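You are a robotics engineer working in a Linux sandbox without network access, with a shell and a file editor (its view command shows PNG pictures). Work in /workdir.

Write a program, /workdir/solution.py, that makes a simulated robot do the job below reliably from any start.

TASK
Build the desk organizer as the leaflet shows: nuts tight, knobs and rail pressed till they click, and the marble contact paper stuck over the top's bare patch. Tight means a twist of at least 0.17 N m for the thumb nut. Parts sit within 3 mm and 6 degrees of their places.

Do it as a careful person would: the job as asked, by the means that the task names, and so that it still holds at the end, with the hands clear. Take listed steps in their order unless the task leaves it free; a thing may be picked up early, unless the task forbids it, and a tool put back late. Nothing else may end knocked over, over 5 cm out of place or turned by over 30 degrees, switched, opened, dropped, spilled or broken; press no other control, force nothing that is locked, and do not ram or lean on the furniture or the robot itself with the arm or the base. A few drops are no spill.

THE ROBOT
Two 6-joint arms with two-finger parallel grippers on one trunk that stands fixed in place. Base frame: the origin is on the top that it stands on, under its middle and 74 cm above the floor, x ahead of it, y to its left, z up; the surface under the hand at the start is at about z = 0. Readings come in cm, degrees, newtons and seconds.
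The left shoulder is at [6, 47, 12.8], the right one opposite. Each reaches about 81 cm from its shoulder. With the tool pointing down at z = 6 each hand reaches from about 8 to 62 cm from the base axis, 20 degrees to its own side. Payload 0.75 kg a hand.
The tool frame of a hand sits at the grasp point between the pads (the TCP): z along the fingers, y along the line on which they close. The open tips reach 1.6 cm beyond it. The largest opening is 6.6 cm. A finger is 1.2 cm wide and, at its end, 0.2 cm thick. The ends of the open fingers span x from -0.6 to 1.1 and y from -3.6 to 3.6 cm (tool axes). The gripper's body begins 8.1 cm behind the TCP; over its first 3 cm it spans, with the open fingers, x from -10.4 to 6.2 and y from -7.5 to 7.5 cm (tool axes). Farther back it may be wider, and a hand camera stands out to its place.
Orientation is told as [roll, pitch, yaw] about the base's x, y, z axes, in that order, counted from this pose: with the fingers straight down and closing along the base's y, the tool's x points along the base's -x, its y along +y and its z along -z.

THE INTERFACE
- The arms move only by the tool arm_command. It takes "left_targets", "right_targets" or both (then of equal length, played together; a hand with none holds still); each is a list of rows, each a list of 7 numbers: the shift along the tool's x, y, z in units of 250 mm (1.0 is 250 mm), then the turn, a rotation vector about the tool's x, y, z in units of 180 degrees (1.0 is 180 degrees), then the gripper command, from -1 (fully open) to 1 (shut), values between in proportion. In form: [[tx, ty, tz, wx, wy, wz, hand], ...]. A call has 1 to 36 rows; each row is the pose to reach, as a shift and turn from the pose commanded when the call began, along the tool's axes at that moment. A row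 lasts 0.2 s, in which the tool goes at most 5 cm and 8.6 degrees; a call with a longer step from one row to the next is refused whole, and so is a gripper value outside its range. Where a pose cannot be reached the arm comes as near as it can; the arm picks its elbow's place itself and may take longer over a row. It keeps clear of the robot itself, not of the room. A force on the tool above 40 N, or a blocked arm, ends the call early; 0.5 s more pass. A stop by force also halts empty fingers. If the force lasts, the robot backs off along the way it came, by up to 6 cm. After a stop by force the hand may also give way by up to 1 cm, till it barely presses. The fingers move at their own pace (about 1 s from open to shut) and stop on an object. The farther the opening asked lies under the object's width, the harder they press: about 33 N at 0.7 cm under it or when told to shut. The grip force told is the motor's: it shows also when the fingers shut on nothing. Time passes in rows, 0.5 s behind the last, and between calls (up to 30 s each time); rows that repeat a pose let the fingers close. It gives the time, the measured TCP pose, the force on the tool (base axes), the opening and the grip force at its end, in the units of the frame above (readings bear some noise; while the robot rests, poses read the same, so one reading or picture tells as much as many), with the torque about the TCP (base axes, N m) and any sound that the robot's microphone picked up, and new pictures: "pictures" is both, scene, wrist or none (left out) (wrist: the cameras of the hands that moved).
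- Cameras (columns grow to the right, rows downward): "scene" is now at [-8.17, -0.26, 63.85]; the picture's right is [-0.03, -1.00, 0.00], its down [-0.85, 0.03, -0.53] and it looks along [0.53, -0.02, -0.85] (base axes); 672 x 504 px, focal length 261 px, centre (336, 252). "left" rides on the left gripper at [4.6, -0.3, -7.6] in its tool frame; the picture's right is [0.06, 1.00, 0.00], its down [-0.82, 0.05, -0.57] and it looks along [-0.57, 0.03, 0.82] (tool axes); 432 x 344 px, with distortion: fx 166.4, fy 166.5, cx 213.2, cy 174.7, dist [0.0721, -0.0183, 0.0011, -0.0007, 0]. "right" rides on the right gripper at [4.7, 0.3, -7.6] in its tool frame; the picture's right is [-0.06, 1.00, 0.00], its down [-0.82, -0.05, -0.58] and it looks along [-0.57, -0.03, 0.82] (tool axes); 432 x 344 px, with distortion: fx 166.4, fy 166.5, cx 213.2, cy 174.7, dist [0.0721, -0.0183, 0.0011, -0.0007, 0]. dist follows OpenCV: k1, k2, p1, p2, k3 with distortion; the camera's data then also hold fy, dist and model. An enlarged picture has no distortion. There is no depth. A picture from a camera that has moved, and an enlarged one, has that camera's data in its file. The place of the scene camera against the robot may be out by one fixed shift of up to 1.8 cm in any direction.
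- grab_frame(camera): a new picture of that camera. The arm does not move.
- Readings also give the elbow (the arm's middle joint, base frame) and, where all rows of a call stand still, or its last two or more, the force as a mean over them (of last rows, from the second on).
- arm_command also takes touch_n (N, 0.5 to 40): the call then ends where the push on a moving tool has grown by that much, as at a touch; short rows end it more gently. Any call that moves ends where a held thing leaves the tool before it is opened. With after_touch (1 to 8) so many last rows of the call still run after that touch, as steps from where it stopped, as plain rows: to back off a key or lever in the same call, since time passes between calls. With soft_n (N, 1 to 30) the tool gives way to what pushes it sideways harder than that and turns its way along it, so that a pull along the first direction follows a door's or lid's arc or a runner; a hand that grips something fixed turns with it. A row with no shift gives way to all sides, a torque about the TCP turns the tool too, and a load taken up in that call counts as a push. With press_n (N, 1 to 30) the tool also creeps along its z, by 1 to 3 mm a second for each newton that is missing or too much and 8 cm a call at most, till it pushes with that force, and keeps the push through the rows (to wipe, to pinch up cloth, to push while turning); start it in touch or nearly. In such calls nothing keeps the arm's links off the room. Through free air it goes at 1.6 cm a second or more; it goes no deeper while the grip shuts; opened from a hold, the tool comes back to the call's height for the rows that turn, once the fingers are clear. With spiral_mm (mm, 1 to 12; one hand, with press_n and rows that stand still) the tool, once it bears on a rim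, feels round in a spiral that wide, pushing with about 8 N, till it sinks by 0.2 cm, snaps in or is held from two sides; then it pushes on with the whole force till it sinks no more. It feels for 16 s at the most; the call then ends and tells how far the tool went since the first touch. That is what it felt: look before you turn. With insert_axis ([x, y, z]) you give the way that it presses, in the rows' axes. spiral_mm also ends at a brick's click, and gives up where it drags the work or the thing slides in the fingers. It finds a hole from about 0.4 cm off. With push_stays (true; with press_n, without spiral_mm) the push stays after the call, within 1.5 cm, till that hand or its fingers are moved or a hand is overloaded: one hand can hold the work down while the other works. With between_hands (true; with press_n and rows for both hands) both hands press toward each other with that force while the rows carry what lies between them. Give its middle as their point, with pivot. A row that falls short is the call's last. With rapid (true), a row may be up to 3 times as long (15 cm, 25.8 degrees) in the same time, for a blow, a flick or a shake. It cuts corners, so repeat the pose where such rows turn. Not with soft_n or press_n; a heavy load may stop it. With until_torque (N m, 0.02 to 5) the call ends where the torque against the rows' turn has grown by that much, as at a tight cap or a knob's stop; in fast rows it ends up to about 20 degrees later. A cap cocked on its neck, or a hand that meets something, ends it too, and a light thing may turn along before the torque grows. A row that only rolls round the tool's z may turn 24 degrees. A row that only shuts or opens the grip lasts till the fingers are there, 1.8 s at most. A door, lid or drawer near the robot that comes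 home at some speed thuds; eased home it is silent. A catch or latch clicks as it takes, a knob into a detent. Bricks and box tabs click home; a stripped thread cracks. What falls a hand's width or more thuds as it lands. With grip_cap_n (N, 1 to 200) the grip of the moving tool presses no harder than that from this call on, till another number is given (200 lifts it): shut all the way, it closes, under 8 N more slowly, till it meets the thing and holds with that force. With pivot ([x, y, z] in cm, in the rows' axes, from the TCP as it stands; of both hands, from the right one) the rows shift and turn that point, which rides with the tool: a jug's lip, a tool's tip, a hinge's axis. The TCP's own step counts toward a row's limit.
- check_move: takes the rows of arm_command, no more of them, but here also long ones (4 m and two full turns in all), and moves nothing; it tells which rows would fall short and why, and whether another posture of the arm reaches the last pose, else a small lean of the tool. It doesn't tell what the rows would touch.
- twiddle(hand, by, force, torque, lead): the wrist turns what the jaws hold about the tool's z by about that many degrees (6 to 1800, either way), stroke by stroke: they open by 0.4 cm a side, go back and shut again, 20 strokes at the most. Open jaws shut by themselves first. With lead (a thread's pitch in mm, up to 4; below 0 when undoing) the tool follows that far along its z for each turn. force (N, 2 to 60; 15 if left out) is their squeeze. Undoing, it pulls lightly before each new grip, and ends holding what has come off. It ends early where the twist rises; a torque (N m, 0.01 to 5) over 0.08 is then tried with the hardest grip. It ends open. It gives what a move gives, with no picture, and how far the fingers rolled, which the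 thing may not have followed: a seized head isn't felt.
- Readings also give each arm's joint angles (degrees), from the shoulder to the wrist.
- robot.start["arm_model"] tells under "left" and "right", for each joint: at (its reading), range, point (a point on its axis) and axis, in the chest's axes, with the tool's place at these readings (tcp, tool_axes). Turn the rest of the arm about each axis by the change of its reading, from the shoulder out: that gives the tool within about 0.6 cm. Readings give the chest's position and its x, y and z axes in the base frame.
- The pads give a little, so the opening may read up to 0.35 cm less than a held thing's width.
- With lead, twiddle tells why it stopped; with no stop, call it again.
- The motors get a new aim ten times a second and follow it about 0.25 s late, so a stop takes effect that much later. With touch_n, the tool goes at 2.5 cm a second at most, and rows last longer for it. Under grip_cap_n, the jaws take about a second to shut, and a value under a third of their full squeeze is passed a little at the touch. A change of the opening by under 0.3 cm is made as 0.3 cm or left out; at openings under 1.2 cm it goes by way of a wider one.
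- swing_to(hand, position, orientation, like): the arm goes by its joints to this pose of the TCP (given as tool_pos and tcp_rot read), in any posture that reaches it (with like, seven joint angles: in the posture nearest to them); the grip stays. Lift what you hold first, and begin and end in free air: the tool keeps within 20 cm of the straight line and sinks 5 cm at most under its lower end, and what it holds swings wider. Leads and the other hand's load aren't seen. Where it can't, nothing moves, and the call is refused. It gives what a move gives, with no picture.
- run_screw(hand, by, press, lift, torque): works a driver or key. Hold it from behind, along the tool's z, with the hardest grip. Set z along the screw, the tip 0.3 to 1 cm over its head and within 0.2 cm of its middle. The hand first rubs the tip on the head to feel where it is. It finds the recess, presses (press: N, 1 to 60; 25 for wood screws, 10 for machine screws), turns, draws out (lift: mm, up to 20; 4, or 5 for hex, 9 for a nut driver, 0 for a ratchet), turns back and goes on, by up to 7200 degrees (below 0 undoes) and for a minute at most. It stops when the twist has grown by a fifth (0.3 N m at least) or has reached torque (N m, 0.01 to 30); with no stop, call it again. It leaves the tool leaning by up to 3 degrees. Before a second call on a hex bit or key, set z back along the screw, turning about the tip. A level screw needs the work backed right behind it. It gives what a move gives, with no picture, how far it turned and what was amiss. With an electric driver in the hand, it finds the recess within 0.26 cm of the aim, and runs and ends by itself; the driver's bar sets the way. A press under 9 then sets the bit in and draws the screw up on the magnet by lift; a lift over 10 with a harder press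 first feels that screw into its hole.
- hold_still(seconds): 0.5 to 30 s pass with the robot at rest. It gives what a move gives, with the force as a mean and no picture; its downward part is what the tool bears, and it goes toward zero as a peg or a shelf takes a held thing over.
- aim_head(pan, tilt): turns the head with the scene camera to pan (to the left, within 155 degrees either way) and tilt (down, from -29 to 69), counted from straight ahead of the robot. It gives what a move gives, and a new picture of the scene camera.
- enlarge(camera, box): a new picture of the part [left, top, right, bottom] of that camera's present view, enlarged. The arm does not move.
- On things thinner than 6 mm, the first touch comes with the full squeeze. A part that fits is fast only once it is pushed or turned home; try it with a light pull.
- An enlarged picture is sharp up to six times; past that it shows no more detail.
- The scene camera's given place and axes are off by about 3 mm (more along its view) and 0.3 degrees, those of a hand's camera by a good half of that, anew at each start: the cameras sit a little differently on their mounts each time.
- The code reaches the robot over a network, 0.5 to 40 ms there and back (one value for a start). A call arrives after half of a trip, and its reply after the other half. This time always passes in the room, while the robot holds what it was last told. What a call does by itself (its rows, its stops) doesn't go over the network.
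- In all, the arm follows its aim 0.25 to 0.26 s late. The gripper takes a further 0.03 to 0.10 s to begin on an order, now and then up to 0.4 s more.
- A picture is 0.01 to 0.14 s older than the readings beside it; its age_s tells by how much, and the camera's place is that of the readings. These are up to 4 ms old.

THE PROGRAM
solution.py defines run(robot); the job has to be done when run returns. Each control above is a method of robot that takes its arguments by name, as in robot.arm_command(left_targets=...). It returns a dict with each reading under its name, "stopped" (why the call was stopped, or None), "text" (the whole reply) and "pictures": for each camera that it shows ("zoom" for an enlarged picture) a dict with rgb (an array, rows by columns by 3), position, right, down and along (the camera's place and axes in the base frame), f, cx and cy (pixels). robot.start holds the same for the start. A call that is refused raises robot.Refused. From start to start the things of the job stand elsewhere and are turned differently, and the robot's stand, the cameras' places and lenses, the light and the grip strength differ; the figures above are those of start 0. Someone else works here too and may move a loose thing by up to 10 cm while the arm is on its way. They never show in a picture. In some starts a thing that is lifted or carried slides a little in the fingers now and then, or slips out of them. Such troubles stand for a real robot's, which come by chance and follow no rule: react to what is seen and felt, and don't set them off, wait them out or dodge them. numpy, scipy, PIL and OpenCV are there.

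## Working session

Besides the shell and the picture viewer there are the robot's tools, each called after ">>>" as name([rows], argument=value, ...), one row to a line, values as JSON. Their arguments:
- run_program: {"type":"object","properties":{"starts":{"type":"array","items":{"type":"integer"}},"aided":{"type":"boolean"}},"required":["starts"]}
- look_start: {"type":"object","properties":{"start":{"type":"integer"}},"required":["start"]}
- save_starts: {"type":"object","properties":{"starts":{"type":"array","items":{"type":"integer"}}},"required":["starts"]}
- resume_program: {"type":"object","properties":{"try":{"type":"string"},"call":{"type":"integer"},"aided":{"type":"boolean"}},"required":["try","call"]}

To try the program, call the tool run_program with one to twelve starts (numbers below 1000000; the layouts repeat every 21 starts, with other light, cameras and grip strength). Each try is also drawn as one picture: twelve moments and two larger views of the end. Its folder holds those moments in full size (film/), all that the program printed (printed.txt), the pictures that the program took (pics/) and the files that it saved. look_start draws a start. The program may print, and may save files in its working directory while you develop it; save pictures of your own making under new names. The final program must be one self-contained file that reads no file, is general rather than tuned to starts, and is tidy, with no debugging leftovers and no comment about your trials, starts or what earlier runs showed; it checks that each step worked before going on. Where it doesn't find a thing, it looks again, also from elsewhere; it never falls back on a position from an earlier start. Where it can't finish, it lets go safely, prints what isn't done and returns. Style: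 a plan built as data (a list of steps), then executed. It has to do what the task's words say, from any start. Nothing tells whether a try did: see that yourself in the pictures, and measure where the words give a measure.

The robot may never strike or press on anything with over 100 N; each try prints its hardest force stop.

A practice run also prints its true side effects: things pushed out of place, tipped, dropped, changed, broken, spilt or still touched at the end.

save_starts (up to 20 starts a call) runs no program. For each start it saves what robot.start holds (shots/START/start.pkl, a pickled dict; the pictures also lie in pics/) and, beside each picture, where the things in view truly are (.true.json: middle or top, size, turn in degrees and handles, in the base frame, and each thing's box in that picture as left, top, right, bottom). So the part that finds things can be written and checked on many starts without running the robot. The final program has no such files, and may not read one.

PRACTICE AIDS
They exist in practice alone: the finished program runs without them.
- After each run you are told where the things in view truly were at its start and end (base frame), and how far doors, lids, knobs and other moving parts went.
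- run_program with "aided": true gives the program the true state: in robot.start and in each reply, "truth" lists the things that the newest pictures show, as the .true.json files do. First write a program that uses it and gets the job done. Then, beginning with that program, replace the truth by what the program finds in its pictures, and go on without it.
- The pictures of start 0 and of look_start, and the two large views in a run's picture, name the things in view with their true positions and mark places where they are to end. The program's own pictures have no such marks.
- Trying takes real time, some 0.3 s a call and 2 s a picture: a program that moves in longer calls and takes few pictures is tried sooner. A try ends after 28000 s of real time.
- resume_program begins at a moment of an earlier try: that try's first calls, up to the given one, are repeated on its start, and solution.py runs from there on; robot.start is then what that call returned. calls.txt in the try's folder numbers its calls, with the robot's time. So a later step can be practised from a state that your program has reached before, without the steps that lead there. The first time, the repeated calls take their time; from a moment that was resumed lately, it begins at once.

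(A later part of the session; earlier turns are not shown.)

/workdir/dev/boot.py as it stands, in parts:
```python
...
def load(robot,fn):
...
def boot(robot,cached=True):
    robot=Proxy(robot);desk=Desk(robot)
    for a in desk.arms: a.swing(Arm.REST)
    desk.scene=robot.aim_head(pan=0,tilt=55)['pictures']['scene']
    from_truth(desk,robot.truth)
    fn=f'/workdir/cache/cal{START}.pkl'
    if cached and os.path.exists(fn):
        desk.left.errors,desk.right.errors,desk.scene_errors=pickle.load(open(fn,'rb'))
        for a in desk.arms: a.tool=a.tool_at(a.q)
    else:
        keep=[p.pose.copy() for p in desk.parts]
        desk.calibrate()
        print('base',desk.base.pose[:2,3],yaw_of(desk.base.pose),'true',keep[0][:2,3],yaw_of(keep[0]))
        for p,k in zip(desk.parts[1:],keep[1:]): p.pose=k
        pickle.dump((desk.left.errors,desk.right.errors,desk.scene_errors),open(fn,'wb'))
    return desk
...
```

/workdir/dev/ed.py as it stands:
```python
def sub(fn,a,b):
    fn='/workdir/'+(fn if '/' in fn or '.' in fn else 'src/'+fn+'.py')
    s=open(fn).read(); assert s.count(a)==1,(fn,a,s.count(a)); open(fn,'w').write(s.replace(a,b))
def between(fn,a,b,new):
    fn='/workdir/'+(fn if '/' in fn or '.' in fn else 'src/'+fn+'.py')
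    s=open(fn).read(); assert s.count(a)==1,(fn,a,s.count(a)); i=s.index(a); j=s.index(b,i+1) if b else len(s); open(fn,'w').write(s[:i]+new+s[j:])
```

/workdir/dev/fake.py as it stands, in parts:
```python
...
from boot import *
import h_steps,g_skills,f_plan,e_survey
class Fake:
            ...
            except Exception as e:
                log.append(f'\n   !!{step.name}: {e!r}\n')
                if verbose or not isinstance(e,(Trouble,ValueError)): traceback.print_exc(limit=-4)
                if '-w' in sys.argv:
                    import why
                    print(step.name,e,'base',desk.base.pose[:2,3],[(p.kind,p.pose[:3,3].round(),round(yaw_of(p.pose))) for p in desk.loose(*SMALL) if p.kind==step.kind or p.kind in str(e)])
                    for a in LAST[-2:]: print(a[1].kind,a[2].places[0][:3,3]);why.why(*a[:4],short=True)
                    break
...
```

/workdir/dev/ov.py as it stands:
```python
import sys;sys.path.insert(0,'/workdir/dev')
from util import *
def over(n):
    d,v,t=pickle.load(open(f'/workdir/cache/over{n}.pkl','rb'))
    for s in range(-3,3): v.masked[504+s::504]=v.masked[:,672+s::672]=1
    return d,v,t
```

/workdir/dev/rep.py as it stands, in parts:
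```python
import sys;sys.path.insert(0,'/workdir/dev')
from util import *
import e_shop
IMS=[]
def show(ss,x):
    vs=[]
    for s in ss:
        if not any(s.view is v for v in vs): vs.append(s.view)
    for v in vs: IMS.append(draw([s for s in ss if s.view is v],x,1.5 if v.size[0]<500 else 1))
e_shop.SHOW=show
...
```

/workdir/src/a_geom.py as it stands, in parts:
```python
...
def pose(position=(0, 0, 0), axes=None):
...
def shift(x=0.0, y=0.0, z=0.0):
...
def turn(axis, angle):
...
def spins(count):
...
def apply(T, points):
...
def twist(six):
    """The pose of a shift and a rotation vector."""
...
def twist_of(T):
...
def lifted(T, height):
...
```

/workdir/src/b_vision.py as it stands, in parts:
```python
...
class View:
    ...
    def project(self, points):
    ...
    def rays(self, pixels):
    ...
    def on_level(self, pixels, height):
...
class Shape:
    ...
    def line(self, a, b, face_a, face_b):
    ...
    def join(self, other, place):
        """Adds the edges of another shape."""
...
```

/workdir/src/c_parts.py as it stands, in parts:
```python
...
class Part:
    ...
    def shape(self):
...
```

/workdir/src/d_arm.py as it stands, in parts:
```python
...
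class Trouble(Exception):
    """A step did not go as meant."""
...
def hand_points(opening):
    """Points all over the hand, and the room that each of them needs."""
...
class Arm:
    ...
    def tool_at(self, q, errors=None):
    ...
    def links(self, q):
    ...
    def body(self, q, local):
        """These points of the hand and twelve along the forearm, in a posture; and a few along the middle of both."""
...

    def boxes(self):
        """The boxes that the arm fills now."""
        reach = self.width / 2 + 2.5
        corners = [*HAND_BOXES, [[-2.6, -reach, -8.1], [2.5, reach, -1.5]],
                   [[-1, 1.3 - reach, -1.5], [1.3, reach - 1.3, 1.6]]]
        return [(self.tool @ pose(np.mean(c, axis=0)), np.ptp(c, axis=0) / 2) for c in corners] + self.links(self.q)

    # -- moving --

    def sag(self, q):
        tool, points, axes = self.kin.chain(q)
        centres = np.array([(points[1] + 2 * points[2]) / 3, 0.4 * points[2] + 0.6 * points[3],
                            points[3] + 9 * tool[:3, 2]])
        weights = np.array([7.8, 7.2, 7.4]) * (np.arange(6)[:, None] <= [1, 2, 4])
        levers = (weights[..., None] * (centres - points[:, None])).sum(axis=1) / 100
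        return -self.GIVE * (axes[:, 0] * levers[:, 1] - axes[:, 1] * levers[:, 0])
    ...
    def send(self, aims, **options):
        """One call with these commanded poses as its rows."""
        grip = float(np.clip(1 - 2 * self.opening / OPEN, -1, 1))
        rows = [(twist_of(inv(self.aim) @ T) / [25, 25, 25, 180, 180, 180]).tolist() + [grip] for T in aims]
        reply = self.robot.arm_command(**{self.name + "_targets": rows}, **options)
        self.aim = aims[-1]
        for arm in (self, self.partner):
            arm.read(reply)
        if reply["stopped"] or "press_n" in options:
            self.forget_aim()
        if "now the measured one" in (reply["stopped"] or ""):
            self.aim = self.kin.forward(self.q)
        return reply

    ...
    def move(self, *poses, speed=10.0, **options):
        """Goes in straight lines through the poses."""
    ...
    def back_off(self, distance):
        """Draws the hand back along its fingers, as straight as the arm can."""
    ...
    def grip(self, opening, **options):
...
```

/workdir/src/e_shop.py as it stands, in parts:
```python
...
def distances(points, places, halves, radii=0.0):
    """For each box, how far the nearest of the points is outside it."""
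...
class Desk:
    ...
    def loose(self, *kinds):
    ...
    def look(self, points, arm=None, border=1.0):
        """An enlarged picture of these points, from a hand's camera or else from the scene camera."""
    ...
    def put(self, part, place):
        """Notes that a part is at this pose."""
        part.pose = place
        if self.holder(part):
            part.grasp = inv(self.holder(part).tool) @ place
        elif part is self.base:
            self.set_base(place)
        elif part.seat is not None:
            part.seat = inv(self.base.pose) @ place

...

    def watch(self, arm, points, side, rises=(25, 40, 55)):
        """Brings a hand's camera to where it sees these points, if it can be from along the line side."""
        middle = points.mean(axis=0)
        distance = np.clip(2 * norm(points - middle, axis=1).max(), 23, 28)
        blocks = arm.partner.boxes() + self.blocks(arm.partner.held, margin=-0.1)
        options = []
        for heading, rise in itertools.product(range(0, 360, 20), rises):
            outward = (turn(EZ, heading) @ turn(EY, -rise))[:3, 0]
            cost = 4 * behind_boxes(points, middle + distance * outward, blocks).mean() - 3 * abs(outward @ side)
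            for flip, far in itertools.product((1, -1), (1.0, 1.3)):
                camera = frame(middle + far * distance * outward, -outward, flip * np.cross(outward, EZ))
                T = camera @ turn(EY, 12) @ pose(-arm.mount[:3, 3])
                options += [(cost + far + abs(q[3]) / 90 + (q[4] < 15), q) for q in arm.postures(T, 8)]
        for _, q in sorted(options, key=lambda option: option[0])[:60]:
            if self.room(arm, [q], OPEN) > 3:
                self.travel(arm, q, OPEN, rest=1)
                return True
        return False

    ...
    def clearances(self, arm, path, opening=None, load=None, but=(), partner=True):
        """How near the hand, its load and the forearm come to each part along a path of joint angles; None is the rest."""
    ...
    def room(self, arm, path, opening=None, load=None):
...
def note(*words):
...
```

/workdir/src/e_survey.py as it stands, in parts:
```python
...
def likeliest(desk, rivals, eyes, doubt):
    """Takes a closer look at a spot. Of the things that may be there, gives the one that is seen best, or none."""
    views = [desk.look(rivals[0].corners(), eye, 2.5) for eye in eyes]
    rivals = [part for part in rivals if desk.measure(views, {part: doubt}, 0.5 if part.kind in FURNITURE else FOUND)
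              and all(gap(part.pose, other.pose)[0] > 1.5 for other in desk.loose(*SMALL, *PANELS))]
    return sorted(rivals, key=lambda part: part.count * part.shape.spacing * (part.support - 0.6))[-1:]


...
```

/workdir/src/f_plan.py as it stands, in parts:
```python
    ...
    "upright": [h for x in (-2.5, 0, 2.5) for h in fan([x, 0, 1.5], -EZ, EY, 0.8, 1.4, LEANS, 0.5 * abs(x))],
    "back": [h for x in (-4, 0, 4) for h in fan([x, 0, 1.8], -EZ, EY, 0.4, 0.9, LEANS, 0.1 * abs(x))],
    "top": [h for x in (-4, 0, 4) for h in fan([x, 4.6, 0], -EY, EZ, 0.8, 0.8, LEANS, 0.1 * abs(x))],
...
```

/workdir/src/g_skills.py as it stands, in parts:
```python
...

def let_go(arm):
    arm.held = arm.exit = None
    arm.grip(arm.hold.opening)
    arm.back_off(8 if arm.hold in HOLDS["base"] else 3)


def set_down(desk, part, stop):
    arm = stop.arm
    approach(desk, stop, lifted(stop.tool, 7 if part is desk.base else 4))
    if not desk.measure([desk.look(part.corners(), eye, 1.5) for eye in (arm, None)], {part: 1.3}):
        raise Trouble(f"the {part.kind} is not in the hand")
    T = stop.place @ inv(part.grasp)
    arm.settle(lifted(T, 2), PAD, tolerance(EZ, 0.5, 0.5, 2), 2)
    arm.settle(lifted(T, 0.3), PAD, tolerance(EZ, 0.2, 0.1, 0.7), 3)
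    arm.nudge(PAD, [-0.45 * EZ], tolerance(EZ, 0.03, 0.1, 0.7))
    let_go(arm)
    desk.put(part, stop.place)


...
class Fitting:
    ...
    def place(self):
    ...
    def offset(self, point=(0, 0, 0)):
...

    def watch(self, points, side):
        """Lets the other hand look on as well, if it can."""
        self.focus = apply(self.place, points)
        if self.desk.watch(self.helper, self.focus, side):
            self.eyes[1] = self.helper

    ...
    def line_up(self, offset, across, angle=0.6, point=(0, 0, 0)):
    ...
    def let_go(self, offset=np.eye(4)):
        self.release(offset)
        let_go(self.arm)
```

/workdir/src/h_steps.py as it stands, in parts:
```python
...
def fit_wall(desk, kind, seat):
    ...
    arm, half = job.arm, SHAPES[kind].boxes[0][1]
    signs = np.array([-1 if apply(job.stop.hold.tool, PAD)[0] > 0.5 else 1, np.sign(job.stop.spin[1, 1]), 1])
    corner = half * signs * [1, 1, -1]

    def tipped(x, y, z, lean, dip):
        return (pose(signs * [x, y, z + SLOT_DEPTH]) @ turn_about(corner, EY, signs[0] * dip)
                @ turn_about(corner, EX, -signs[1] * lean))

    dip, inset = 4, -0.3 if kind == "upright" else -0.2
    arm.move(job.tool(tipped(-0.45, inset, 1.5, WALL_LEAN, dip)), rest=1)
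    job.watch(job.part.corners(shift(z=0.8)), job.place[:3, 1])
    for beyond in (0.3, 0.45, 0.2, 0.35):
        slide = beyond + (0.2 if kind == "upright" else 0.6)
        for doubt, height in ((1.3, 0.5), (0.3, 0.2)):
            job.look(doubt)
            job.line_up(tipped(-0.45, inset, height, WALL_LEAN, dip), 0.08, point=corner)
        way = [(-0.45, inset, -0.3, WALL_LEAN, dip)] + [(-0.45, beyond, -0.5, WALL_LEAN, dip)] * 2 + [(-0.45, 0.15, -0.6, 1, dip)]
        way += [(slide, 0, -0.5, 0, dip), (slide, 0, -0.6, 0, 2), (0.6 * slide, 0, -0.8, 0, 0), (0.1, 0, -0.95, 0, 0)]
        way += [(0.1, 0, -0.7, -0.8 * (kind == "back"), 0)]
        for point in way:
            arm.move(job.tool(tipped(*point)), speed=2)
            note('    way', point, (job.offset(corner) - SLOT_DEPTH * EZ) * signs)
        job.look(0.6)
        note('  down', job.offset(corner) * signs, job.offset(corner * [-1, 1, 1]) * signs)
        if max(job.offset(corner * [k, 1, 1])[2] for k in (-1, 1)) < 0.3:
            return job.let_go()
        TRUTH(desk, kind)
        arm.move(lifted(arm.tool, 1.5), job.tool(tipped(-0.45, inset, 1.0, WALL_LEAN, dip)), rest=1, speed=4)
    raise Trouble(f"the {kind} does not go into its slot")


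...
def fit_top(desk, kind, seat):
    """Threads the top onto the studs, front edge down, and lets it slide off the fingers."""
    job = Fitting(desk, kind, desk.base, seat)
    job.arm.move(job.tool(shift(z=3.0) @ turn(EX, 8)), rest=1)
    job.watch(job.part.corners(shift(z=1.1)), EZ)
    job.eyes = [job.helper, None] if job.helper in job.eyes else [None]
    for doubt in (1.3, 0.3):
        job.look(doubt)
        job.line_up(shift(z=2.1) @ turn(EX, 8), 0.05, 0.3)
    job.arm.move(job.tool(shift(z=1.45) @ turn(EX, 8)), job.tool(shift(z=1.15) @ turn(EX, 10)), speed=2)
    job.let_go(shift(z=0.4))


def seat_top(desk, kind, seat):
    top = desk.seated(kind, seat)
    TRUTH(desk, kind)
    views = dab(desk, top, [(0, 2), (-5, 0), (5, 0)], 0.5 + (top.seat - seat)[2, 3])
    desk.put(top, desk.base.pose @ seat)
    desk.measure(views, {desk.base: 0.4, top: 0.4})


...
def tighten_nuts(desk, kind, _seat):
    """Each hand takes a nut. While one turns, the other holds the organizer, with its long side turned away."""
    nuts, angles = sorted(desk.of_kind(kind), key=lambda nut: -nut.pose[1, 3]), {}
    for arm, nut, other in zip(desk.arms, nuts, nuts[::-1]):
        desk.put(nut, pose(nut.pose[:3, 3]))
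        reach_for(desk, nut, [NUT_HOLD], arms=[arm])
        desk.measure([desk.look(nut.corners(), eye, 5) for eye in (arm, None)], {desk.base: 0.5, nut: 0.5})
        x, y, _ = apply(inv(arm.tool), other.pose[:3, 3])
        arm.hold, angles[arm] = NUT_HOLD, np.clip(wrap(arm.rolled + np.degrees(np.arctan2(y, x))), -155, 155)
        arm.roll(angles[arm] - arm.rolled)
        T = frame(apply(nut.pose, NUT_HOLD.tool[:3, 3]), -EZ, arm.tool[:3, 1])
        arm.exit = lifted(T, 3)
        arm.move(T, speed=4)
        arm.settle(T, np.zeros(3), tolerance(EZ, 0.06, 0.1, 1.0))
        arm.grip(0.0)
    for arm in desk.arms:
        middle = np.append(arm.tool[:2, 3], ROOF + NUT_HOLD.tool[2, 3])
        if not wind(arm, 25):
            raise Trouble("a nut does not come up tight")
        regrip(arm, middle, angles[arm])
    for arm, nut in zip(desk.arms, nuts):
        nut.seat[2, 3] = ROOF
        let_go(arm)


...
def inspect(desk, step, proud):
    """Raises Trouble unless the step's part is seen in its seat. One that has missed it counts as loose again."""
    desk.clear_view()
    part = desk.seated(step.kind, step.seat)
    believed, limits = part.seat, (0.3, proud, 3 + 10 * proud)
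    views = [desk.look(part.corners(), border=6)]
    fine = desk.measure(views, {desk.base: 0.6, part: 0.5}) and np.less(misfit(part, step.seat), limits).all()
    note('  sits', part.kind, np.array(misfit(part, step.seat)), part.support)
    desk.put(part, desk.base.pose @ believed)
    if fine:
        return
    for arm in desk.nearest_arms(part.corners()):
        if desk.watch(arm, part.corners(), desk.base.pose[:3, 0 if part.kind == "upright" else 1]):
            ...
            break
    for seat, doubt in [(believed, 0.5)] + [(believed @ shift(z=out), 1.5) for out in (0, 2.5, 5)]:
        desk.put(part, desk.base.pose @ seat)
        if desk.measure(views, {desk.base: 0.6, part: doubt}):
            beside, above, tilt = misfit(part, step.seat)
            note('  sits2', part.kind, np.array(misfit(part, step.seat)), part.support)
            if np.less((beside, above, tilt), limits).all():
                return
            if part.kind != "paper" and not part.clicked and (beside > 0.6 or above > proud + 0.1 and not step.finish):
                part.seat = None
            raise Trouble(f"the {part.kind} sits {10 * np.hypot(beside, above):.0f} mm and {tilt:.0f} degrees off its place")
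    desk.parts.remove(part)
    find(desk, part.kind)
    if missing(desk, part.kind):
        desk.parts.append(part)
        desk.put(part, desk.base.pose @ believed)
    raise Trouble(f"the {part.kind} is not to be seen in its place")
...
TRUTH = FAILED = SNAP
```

```bash
cd /workdir/dev; cat > /tmp/e.py <<'E'
from ed import *
sub('e_shop','''        """Notes that a part is at this pose."""
        part.pose = place
''','''        """Notes that a part is at this pose."""
        part.pose = place = twist(twist_of(place))
''')
between('d_arm','    def boxes(self):','    # -- moving --','''    def boxes(self, q=None):
        """The boxes that the arm fills now, or in a posture."""
        q, reach = self.q if q is None else q, self.width / 2 + 2.5
        corners = [*HAND_BOXES, [[-2.6, -reach, -8.1], [2.5, reach, -1.5]],
                   [[-1, 1.3 - reach, -1.5], [1.3, reach - 1.3, 1.6]]]
        tool = self.tool_at(q)
        return [(tool @ pose(np.mean(c, axis=0)), np.ptp(c, axis=0) / 2) for c in corners] + self.links(q)

''')
sub('d_arm','''        self.aim = aims[-1]
        for arm in (self, self.partner):''','''        self.aim = aims[-1]
        if "hand out of reach" in reply["text"]:
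            reply["stopped"] = reply["stopped"] or "it fell short"
        for arm in (self, self.partner):''')
sub('e_shop','''    def watch(self, arm, points, side, rises=(25, 40, 55)):
        """Brings a hand's camera to where it sees these points, if it can be from along the line side."""''',
'''    def watch(self, arm, points, side, rises=(25, 40, 55), beside=()):
        """Brings a hand's camera to where it sees these points, if it can be from along the line side.
        It leaves room for the postures beside, which the other arm is going to take."""''')
sub('e_shop','''        blocks = arm.partner.boxes() + self.blocks(arm.partner.held, margin=-0.1)
        options = []''','''        taken = [box for q in (None, *beside) for box in arm.partner.boxes(q)]
        blocks, options = taken + self.blocks(arm.partner.held, margin=-0.1), []''')
sub('e_shop','''        for _, q in sorted(options, key=lambda option: option[0])[:60]:
            if self.room(arm, [q], OPEN) > 3:''','''        for _, q in sorted(options, key=lambda option: option[0])[:90]:
            if distances(arm.body(q, hand_points(OPEN)[0])[0], *zip(*taken)).min() > 3.5 and self.room(arm, [q], OPEN) > 3:''')
sub('g_skills','''    def watch(self, points, side):
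        """Lets the other hand look on as well, if it can."""
        self.focus = apply(self.place, points)
        if self.desk.watch(self.helper, self.focus, side):''','''    def watch(self, points, side):
        """Lets the other hand look on as well, if it can."""
        self.focus = apply(self.place, points)
        if self.desk.watch(self.helper, self.focus, side, beside=self.stop.path[:3]):''')
between('g_skills','def let_go(arm):','def set_down','''def let_go(desk, arm, part):
    """Opens the fingers, wider where there is room, and draws them back."""
    roomy = [opening for opening in np.minimum(arm.hold.opening + np.array([0.7, 1.4]), OPEN)
             if min(desk.clearances(arm, [arm.q], opening, but=[part]).values()) > 0.5]
    arm.held = arm.exit = None
    arm.grip(max(roomy, default=arm.hold.opening))
    arm.back_off(8 if part is desk.base else 3.5)


''')
sub('g_skills','''    let_go(arm)
    desk.put(part, stop.place)''','''    let_go(desk, arm, part)
    desk.put(part, stop.place)''')
sub('g_skills','''        let_go(self.arm)''','''        let_go(self.desk, self.arm, self.part)''')
sub('h_steps','''        nut.seat[2, 3] = ROOF
        let_go(arm)''','''        nut.seat[2, 3] = ROOF
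        let_go(desk, arm, nut)''')
sub('h_steps','''            let_go(arm)
    if not rail''','''            let_go(desk, arm, rail)
    if not rail''')
sub('f_plan','''for x in (-4, 0, 4) for h in fan([x, 0, 1.8], -EZ, EY, 0.4, 0.9, LEANS, 0.1 * abs(x))]''','''for x in (-4, 4) for h in fan([x, 0, 1.8], -EZ, EY, 0.4, 0.9, LEANS)]''')
between('h_steps','    dip, inset = 4, -0.3','        TRUTH(desk, kind)\n        arm.move(lifted','''    # The long back panel turns level in the fingers as it goes down, so there the hand keeps some of its dip.
    dip, (inset, slide, kept) = 4, (-0.3, 0.5, 0.0) if kind == "upright" else (-0.2, 0.55, 2.0)
    for beyond, farther in ((0.3, 0.0), (0.45, 0.3), (0.2, -0.1), (0.35, 0.5)):
        for doubt, height in ((1.3, 0.5), (0.3, 0.2)):
            job.look(doubt)
            job.line_up(tipped(-0.45, inset, height, WALL_LEAN, dip), 0.08, point=corner)
        way = [(-0.45, inset, -0.3, WALL_LEAN, dip)] + [(-0.45, beyond, -0.5, WALL_LEAN, dip)] * 2 + [(-0.45, 0.15, -0.6, 1, dip)]
        way += [(slide + farther, 0, -0.5, 0, dip), (slide + farther, 0, -0.6 - 0.1 * kept, 0, (dip + kept) / 2)]
        way += [(x, 0, z - 0.2 * kept, 0, kept) for x, z in ((0.3, -0.8), (0.1, -0.95), (0.1, -0.7))]
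        for point in way:
            arm.move(job.tool(tipped(*point)), speed=2)
            note('    way', point, (job.offset(corner) - SLOT_DEPTH * EZ) * signs)
        job.look(0.8)
        note('  down', job.offset(corner) * signs, job.offset(corner * [-1, 1, 1]) * signs)
        if max(job.offset(corner * [k, 1, 1])[2] for k in (-1, 1)) < 0.35:
            return job.let_go()
''')
between('h_steps','    job.watch(job.part.corners(shift(z=1.1)), EZ)','def seat_top','''    job.watch(np.vstack([job.part.corners(shift(z=2.0)), desk.base.corners(inv(seat))]), job.place[:3, 0])
    job.eyes = [job.helper, None] if job.helper in job.eyes else [None]
    job.look(1.3)
    for radius in (0.08, 0.25, 0.4):
        job.line_up(shift(z=2.1) @ turn(EX, 8), 0.05, 0.3)
        job.look()
        job.line_up(shift(z=2.1) @ turn(EX, 8), 0.05, 0.3)
        circle = [pose(apply(spin, [radius, 0, 1.5])) @ turn(EX, 8) for spin in spins(8)]
        way = [shift(z=1.5) @ turn(EX, 8), *circle, shift(z=1.15) @ turn(EX, 10)]
        job.arm.move(*(job.tool(move) for move in way), speed=2)
        job.look(0.5)
        note('  studs', [job.offset(k * STUD_X * EX).round(2) for k in (-1, 1)])
        if max(job.offset(k * STUD_X * EX)[2] for k in (-1, 1)) < 1.6:
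            return job.let_go(shift(z=0.4))
        job.arm.move(lifted(job.arm.tool, 1.2), speed=3, rest=1)
        job.look(0.8)
    raise Trouble("the top does not go onto the studs")


''')
sub('h_steps','''(0.3, proud, 3 + 10 * proud)''','''(0.3 if part.kind == "paper" else 0.45, proud, 3 + 10 * proud)''')
sub('h_steps','''(beside > 0.6 or above > proud + 0.1 and not step.finish):''','''(beside > 0.6 or not step.finish):''')
sub('e_survey','''              and all(gap(part.pose, other.pose)[0] > 1.5 for other in desk.loose(*SMALL, *PANELS))]''','''              and part.count > len(part.shape.rows) / 8
              and all(gap(part.pose, other.pose)[0] > 1.5 for other in desk.loose(*SMALL, *PANELS))]''')
E
python3 - < /tmp/e.py; cat why.py | head -30; (python3 fake.py -w 3 4 5 6 8 > /tmp/o1 2>&1 & python3 fake.py -w 13 16 18 19 > /tmp/o2 2>&1; wait); cat /tmp/o1 /tmp/o2 | cut -c1-220 | head -c 7000
```

```text
from fake import *
import collections
def why(desk,part,site,arms=None,short=False):
    for arm in arms or desk.arms:
        out=[]
        for i,hold in enumerate(site.holds or HOLDS[part.kind]):
            r='.'
            for place in site.places:
              for spin in ALIKE[part.kind]:
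                T=place@spin@hold.tool
                for q in arm.postures(T):
                    bad=[(o.kind[:3] if o else 'FIX') for o,v in desk.clearances(arm,[q],hold.opening,None,[part],False).items() if v<.1]
                    r='+'.join(bad) or 'path'
            s=best_stop(desk,arm,part,hold,site,20)
            out.append(f'{s.cost:.0f}' if s else r)
        if set(out)!={'.'}: print('  ',arm.name[0],dict(collections.Counter(out)) if short else ' '.join(out))
def S(P,offs=(np.eye(4),),way=UP,holds=None): return Site([P@o for o in offs],[P@m@inv(P) for m in way],holds)
if __name__=='__main__':
  edge=np.array([0,3.7,0]);raised=lambda a,h:shift(z=h)@turn_about(edge,EX,-a)
  for n in map(int,sys.argv[2:]):
    desk=make(n);B=desk.base.pose;k=sys.argv[1];p=desk.of_kind(k)[0];print(n,p.pose[:2,3],round(yaw_of(p.pose)),B[:2,3])
    desk.parts=[q for q in desk.parts if q.kind not in('upright','back')]
    if k!='top': desk.put(desk.of_kind('top')[0],B@shift(MIDDLE,0,7))
    why(desk,p,Site([p.pose]))
    why(desk,p,{'paper':S(B@shift(MIDDLE,-1,7.4),[shift(z=1.8)],[raised(25,1),raised(55,3)]),'top':S(B@shift(MIDDLE,0,7),[shift(z=1.2)@turn(EX,11)]),'rail':S(B@shift(MIDDLE,4.6,6.7))}[k],{'paper':[desk.right],'top':[desk.left]}.get(k))
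Traceback (most recent call last):
  File "/workdir/dev/fake.py", line 55, in <module>
    try: perform(desk,step);desk.clear_view()
         ~~~~~~~^^^^^^^^^^^
  File "/workdir/src/h_steps.py", line 408, in perform
    step.bring(desk, step.kind, step.seat)
    ~~~~~~~~~~^^^^^^^^^^^^^^^^^^^^^^^^^^^^
  File "/workdir/src/h_steps.py", line 84, in fit_wall
    job.look(doubt)
    ~~~~~~~~^^^^^^^
  File "/workdir/src/g_skills.py", line 166, in look
    views = [self.desk.look(self.focus, eye, border) for eye in self.eyes]
                            ^^^^^^^^^^
AttributeError: 'Fitting' object has no attribute 'focus'
fit the left upright 'Fitting' object has no attribute 'focus' base [32.481 -2.143] []
upright [17.122 24.703  3.585]
   l {'0': 40, '1': 14}
   r {'2': 10, '1': 8, '0': 2, '.': 34}
upright [23.236 29.457  3.586]
   l {'2': 10, '1': 36, '0': 6, 'bac+rac': 1, 'bac+upr+rac': 1}
   r {'upr': 4, '.': 50}
3 <32,-2,-88:12> 
   !!fit the left upright: AttributeError("'Fitting' object has no attribute 'focus'")
 sim 14 cpu 4
Traceback (most recent call last):
  File "/workdir/dev/fake.py", line 55, in <module>
    try: perform(desk,step);desk.clear_view()
         ~~~~~~~^^^^^^^^^^^
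  File "/workdir/src/h_steps.py", line 408, in perform
    step.bring(desk, step.kind, step.seat)
    ~~~~~~~~~~^^^^^^^^^^^^^^^^^^^^^^^^^^^^
  File "/workdir/src/h_steps.py", line 84, in fit_wall
    job.look(doubt)
    ~~~~~~~~^^^^^^^
  File "/workdir/src/g_skills.py", line 166, in look
    views = [self.desk.look(self.focus, eye, border) for eye in self.eyes]
                            ^^^^^^^^^^
AttributeError: 'Fitting' object has no attribute 'focus'
fit the left upright 'Fitting' object has no attribute 'focus' base [31.525 -9.492] []
upright [19.129 15.855  3.561]
   l {'.': 4, 'FIX+upr+upr': 2, '0': 26, 'upr': 6, '1': 6, '4': 4, 'upr+upr': 4, 'bas+sho': 2}
   r {'bas': 2, '6': 2, '0': 16, '4': 6, 'path': 2, '.': 14, '3': 2, '2': 4, '1': 2, 'bas+sho': 4}
upright [20.683 23.439  3.569]
   l {'bas': 2, '.': 2, '2': 4, 'FIX': 2, '1': 26, '0': 6, '3': 4, 'FIX+upr': 5, 'FIX+bac+upr+rac': 1, 'path': 1, 'bac+rac': 1}
   r {'bas+upr': 2, '2': 2, 'upr': 2, '6': 2, '.': 42, 'path': 2, '3': 2}
4 <32,-9,-90:40> <31,-5,-90:37> <30,-5,-75:38> <27,-7,-60:38> <24,-6,-45:34> [6s] 
   !!fit the left upright: AttributeError("'Fitting' object has no attribute 'focus'")
 sim 13 cpu 8
Traceback (most recent call last):
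  File "/workdir/dev/fake.py", line 55, in <module>
    try: perform(desk,step);desk.clear_view()
         ~~~~~~~^^^^^^^^^^^
  File "/workdir/src/h_steps.py", line 408, in perform
    step.bring(desk, step.kind, step.seat)
    ~~~~~~~~~~^^^^^^^^^^^^^^^^^^^^^^^^^^^^
  File "/workdir/src/h_steps.py", line 84, in fit_wall
    job.look(doubt)
    ~~~~~~~~^^^^^^^
  File "/workdir/src/g_skills.py", line 166, in look
    views = [self.desk.look(self.focus, eye, border) for eye in self.eyes]
                            ^^^^^^^^^^
AttributeError: 'Fitting' object has no attribute 'focus'
fit the left upright 'Fitting' object has no attribute 'focus' base [25. -3.] []
upright [19.803 19.563  3.565]
   l {'bas': 6, '2': 4, '1': 8, '0': 30, 'upr': 2, 'upr+upr+rac': 3, 'upr+upr': 1}
   r {'bas': 12, '3': 4, '1': 2, '.': 26, '0': 6, '2': 4}
upright [24.952 25.393  3.565]
   l {'bas': 2, '2': 10, '1': 32, '0': 6, 'bac+upr+rac': 1, 'upr': 1, 'bac+rac': 1, 'upr+bag': 1}
   r {'bas+upr': 4, 'path': 2, 'upr': 2, '2': 2, '.': 42, '3': 2}
5 <31,-11,-95:67> <30,-5,-90:45> <29,-6,-75:65> <26,-5,-60:65> <25,-3,-45:40> [7s] 
   !!fit the left upright: AttributeError("'Fitting' object has no attribute 'focus'")
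 sim 32 cpu 9
Traceback (most recent call last):
  File "/workdir/dev/fake.py", line 55, in <module>
    try: perform(desk,step);desk.clear_view()
         ~~~~~~~^^^^^^^^^^^
  File "/workdir/src/h_steps.py", line 408, in perform
    step.bring(desk, step.kind, step.seat)
    ~~~~~~~~~~^^^^^^^^^^^^^^^^^^^^^^^^^^^^
  File "/workdir/src/h_steps.py", line 84, in fit_wall
    job.look(doubt)
    ~~~~~~~~^^^^^^^
  File "/workdir/src/g_skills.py", line 166, in look
    views = [self.desk.look(self.focus, eye, border) for eye in self.eyes]
                            ^^^^^^^^^^
AttributeError: 'Fitting' object has no attribute 'focus'
fit the left upright 'Fitting' object has no attribute 'focus' base [30. -5.] []
upright [26.517 17.851  3.584]
   l {'upr+rac': 2, 'upr': 5, '1': 2, '3': 6, '0': 30, 'upr+upr+rac': 2, 'bas': 5, '2': 2}
   r {'bas': 12, '2': 12, '1': 2, '0': 4, '.': 22, '7': 2}
upright [30.508 24.569  3.574]
   l {'bas': 2, 'path': 1, '2': 10, '1': 26, '0': 10, 'upr+bac+rac': 1, 'bac+upr': 1, 'bas+bac+rac': 1, 'upr': 2}
   r {'bas+upr': 2, 'upr': 2, '.': 50}
6 <32,-7,94:85> <30,-5,-90:11> <30,-6,-75:33> <29,-6,-60:32> <25,1,-45:9> [7s] 
   !!fit the left upright: AttributeError("'Fitting' object has no attribute 'focus'")
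 sim 41 cpu 9
Traceback (most recent call last):
  File "/workdir/dev/fake.py", line 55, in <module>
    try: perform(desk,step);desk.clear_view()
         ~~~~~~~^^^^^^^^^^^
  File "/workdir/src/h_steps.py", line 408, in perform
    step.bring(desk, step.kind, step.seat)
    ~~~~~~~~~~^^^^^^^^^^^^^^^^^^^^^^^^^^^^
  File "/workdir/src/h_steps.py", line 84, in fit_wall
    job.look(doubt)
    ~~~~~~~~^^^^^^^
  File "/workdir/src/g_skills.py", line 166, in look
    views = [self.desk.look(self.focus, eye, border) for eye in self.eyes]
                            ^^^^^^^^^^
AttributeError: 'Fitting' object has no attribute 'focus'
fit the left upright 'Fitting' object has no attribute 'focus' base [34.048 -0.411] []
upright [31.604 30.043  3.59 ]
   l {'0': 48, '1': 2, '5': 2, '2': 2}
upright [38.37  33.843  3.589]
   l {'bas': 1, '1': 38, '0': 6, '2': 6, 'bac+upr+rac+bag': 1, 'bac+rac': 1, 'upr+bag': 1}
8 <34,-0,-94:11> 
   !!fit the left upright: AttributeError("'Fitting' object has no attribute 'focus'")
 sim 14 cpu 4
Traceback (most recent call last):
  File "/workdir/dev/fake.py", line 55, in <module>
    try: perform(desk,step);desk.clear_view()
         ~~~~~~~^^^^^^^^^^^
  File "/workdir/src/h_steps.py", line 408, in perform
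    step.bring(desk, step.kind, step.seat)
    ~~~~~~~~~~^^^^^^^^^^^^^^^^^^^^^^^^^^^^
  File "/workdir/src/h_steps.py", line 84, in fit_wall
    job.look(doubt)
    ~~~~~~~~^^^^^^^
  File "/workdir/src/g_skills.py", line 166, in look
    views = [self.desk.look(self.focus, eye, border) for eye in self.eyes]
                            ^^^^^^^^^^
AttributeError: 'Fitting' object has no attribute 'focus'
fit the left upright 'Fitting' object has no attribute 'focus' base [26.659  1.51 ] []
upright [29.172 27.127  3.576]
   l {'bas': 9, '1': 2, '0': 32, 'upr': 4, 'upr+upr': 1, 'upr+upr+rac': 1, 'upr+upr+bag': 2, 'upr+upr+bag+rac': 1, 'path': 1, 'upr+upr+rac+bag': 1}
   r {'bas': 4, '.': 50}
upright [34.53  32.69   3.572]
   l {'bas': 2, '1': 38, '0': 6, '2': 4, 'upr+bac+rac+bag': 1, 'bac+upr+bag': 1, 'bac+rac': 1, 'bag': 1}
13 <27,2,-90:11> 
   !!fit the le
```

```bash
cd /workdir/dev; cat > /tmp/e.py <<'E'
from ed import *
sub('h_steps','''    for beyond, farther in''','''    arm.move(job.tool(tipped(-0.45, inset, 1.5, WALL_LEAN, dip)), rest=1)
    job.watch(job.part.corners(shift(z=0.8)), job.place[:3, 1])
    for beyond, farther in''')
sub('dev/fake.py','''                log.append(f'\\n   !!{step.name}: {e!r}\\n')
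                if verbose or not isinstance(e,(Trouble,ValueError)): traceback.print_exc(limit=-4)''','''                log.append(f'\\n   !!{step.name}: {e} '+'>'.join(f'{f.name}:{f.lineno}' for f in traceback.extract_tb(e.__traceback__)[2:])+'\\n')
                if not isinstance(e,(Trouble,ValueError)): break''')
sub('dev/fake.py','''for a in LAST[-2:]: print''','''for a in LAST[-2:]*('reach' in str(e) and 'far' not in str(e)): print''')
sub('dev/fake.py','''print(step.name,e,'base',''','''print('base',''')
E
python3 - < /tmp/e.py; (python3 fake.py -w 3 4 5 6 8 > /tmp/o1 2>&1 & python3 fake.py -w 13 16 18 19 > /tmp/o2 2>&1; wait); cat /tmp/o1 /tmp/o2 | cut -c1-220 | head -c 5000
```

```text
3 <32,-2,-88:12> topL5 nut*R4 papeR6 PARK:drawer sim 837 cpu 27
base [31.525 -9.492] []
4 <32,-9,-90:40> <31,-5,-90:37> <30,-5,-75:38> <27,-7,-60:38> <24,-6,-45:34> [7s] upriR5 
   !!fit the back panel: the left arm does not reach that far fit_wall:82>move:210
 sim 141 cpu 11
base [25. -3.] []
nut [29.808 -7.808  7.6  ]
   r {'0': 1}
paper [ 39.543 -37.975   6.01 ]
   r {'FIX+sho': 2, 'FIX': 18}
5 <31,-11,-95:67> <30,-5,-90:45> <29,-6,-75:65> <26,-5,-60:65> <25,-3,-45:40> [6s] 
   !!stick the paper over the patch: no paper is in sight and within reach lay_paper:213>__init__:143>fetch:101
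 sim 484 cpu 15
base [30. -5.] []
6 <32,-7,94:85> <30,-5,-90:11> <30,-6,-75:33> <29,-6,-60:32> <25,1,-45:9> [6s] 
   !!fit the back panel: the left arm does not reach that far fit_wall:82>move:210
 sim 165 cpu 10
base [34.048 -0.411] []
8 <34,-0,-94:11> topL4 
   !!stick the paper over the patch: the left arm does not reach that far smooth_paper:236>dab:109>move:210
 sim 477 cpu 12
base [26.659  1.51 ] [('knob', array([43., -9., -0.]), 0)]
knob [43.286 -9.268 -0.   ]
   l {'.': 4, '1': 2, '0': 1, 'bas+rai+dra+nut+bac+top+upr': 1, 'bas+rai+nut+top': 1, 'FIX+bas+rai+dra+nut+bac+top+upr': 1}
   r {'0': 7, '1': 1, '2': 1, 'FIX': 1}
knob [22.308  0.916  3.979]
   l {'FIX': 9, '1': 1}
   r {'FIX': 6, 'FIX+bas': 3, '1': 1}
13 <27,2,-90:11> nut*R4 papeR5 PARK:drawer draw*R5 [6s] 
   !!press the right knob in: no knob is in sight and within reach fit_knob:307>__init__:143>fetch:101
 sim 764 cpu 37
base [21. -5.] [('nut', array([ 18., -46.,  -0.]), 0)]
nut [ 17.85  -45.634  -0.001]
   r {'FIX': 9}
nut [ 24.4   -10.889   7.4  ]
   r {'1': 1}
16 <21,0,86:35> <23,1,-90:57> <21,-3,-75:34> <21,-5,-60:10> <30,1,-45:8> baseR4 PARK:drawer [7s] 
   !!start the right nut: no nut is in sight and within reach start_nut:178>__init__:143>fetch:101
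 sim 332 cpu 16
base [30.  1.] [('drawer', array([ 24., -30.,   8.]), 101), ('drawer', array([ 53., -36.,   5.]), -28)]
18 <21,7,-128:11> <30,1,-90:11> <30,1,-75:10> <28,-1,-60:11> <25,-2,-45:9> nut*R4 
   !!slide the left drawer in: the right arm finds no free way fit_drawer:267>__init__:147>approach:13>travel:352
 sim 600 cpu 19
base [33.205  1.328] [('drawer', array([ 67., -36.,   5.]), -176)]
drawer [ 66.943 -36.318   4.848]
   r {'.': 32, 'FIX': 8, 'path': 3, 'tal': 1}
drawer [29.     0.764  4.105]
   l {'FIX+bas': 1, 'FIX': 11, '.': 8, 'path': 8, '1': 13, '2': 3}
   r {'.': 10, 'FIX': 11, 'FIX+bas': 1, '2': 4, '1': 12, 'path': 6}
19 <33,1,-90:11> nut*R4 draw*R5 
   !!slide the right drawer in: no drawer is in sight and within reach fit_drawer:267>__init__:143>fetch:101
 sim 636 cpu 21
```

```bash
cd /workdir/dev; cat crop.py | head -20; python3 - <<'E'
import cv2,numpy as np,pickle,sys
sys.path.insert(0,'/workdir/dev')
from util import *
ims=[]
for n in (37,40,26,25):
    v=pickle.load(open(f'/workdir/cache/over{n}.pkl','rb'))
    print(type(v), [type(x) for x in v] if isinstance(v,tuple) else '')
    v=[x for x in v if hasattr(x,'rgb')][0] if isinstance(v,tuple) else v
    ims.append(cv2.resize(v.rgb[:,900:,::-1],None,fx=.36,fy=.36,interpolation=cv2.INTER_AREA))
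cv2.imwrite('/workdir/m.png',np.hstack(ims))
E
```

```text
from ov import *
ims=[]
for a in sys.argv[1:]:
    n,x,y,r,hue=a.split(',');d,v,t=over(int(n));u=v.project([float(x),float(y),1.5]).astype(int);r=int(r)
    box=np.s_[max(u[1]-int(.78*r),0):u[1]+int(.78*r),u[0]-r:u[0]+r]
    h=globals()[hue](v.log[box]);ims+=[label(cv2.resize(cv2.imread(f'/tmp/sv{n}.png')[box],(448,349),interpolation=cv2.INTER_CUBIC),n),cv2.cvtColor(np.uint8(255*h),cv2.COLOR_GRAY2BGR)]
    l=v.log[u[1],u[0]];print(a,np.round([l[0]-l[1],l[1]-l[2],l[1]],2))
mont(ims,6,280)
<class 'tuple'> [<class 'e_shop.Desk'>, <class 'b_vision.View'>, <class 'list'>]
<class 'tuple'> [<class 'e_shop.Desk'>, <class 'b_vision.View'>, <class 'list'>]
<class 'tuple'> [<class 'e_shop.Desk'>, <class 'b_vision.View'>, <class 'list'>]
<class 'tuple'> [<class 'e_shop.Desk'>, <class 'b_vision.View'>, <class 'list'>]
```

View /workdir/m.png

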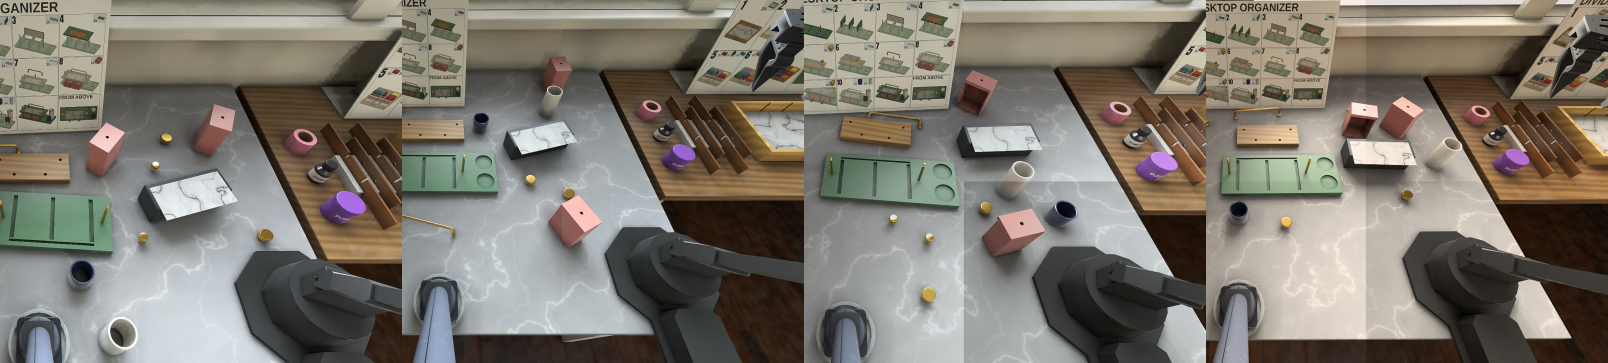

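```bash
cd /workdir/dev; python3 - <<'E'
from rep import *
d,v,t=pickle.load(open('/workdir/cache/over37.pkl','rb'))
print(d.right.kin.shoulder,v.pose[:3,3],[(x['name'],x['centre']) for x in t if x['centre'][1]<-44][:14])
def R(v,z,xr,yr,s=22):
    xs=np.arange(xr[0],xr[1],1/s);ys=np.arange(yr[1],yr[0],-1/s)
    P=np.stack([*np.meshgrid(xs,ys),np.full((len(ys),len(xs)),z)],-1)
    im=cv2.remap(v.rgb[...,::-1].copy(),v.project(P).astype(np.float32),None,cv2.INTER_CUBIC);im=np.uint8(255*(im/255)**.6);o=im.copy()
    for k in range(-100,100,5):
        cv2.line(o,(int((k-xr[0])*s),0),(int((k-xr[0])*s),9999),(0,0,255));cv2.line(o,(0,int((yr[1]-k)*s)),(9999,int((yr[1]-k)*s)),(0,0,255))
    return cv2.addWeighted(im,.7,o,.3,0)
im=R(v,0,(-5,25),(-60,-30))
for r,z in ((10,0),(7,0.5),(7,6),(5,8),(3,13)):
    for a in np.arange(0,6.3,.1):
        p=v.on_level(v.project(d.right.kin.shoulder*[1,1,0]+[r*np.cos(a),r*np.sin(a),z]),0)
        cv2.circle(im,(int((p[0]+5)*22),int((-30-p[1])*22)),1,(0,255,255),-1)
cv2.imwrite('/workdir/m.png',im)
E
```

```text
[  6.   -47.03  12.81] [-7.77  0.   64.27] [('thumb nut', [19.2, -45.5, 1.1])]
```

View /workdir/m.png

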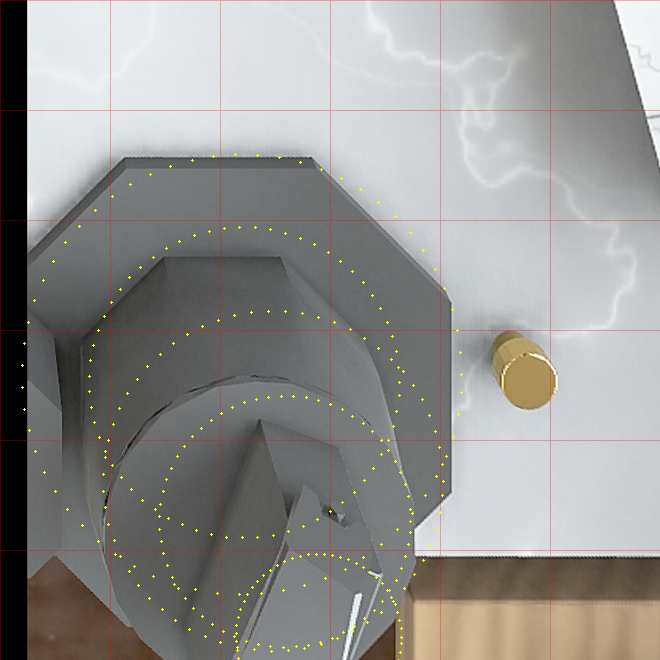

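```bash
cd /workdir/dev; python3 - <<'E'
from rep import *
d,v,t=pickle.load(open('/workdir/cache/over40.pkl','rb'))
print([(x['name'],x['centre']) for x in t if x['centre'][0]>60])
for name,(u,w) in dict(junction=(500,70),sill_low=(500,27),sill_top=(500,12)).items():
    px=np.array([(u-402)/.36+900,w/.36]);r=v.rays(px);e=v.pose[:3,3]
    print(name,[(x,round(e[2]+r[2]*(x-e[0])/r[0],1)) for x in (66,68,70,72,75)])
E
```

```text
[('little drawer', [65.1, -36.9, 4.9])]
junction [(66, np.float64(8.7)), (68, np.float64(7.2)), (70, np.float64(5.7)), (72, np.float64(4.2)), (75, np.float64(1.9))]
sill_low [(66, np.float64(22.3)), (68, np.float64(21.2)), (70, np.float64(20.1)), (72, np.float64(18.9)), (75, np.float64(17.2))]
sill_top [(66, np.float64(26.3)), (68, np.float64(25.3)), (70, np.float64(24.3)), (72, np.float64(23.2)), (75, np.float64(21.7))]
```

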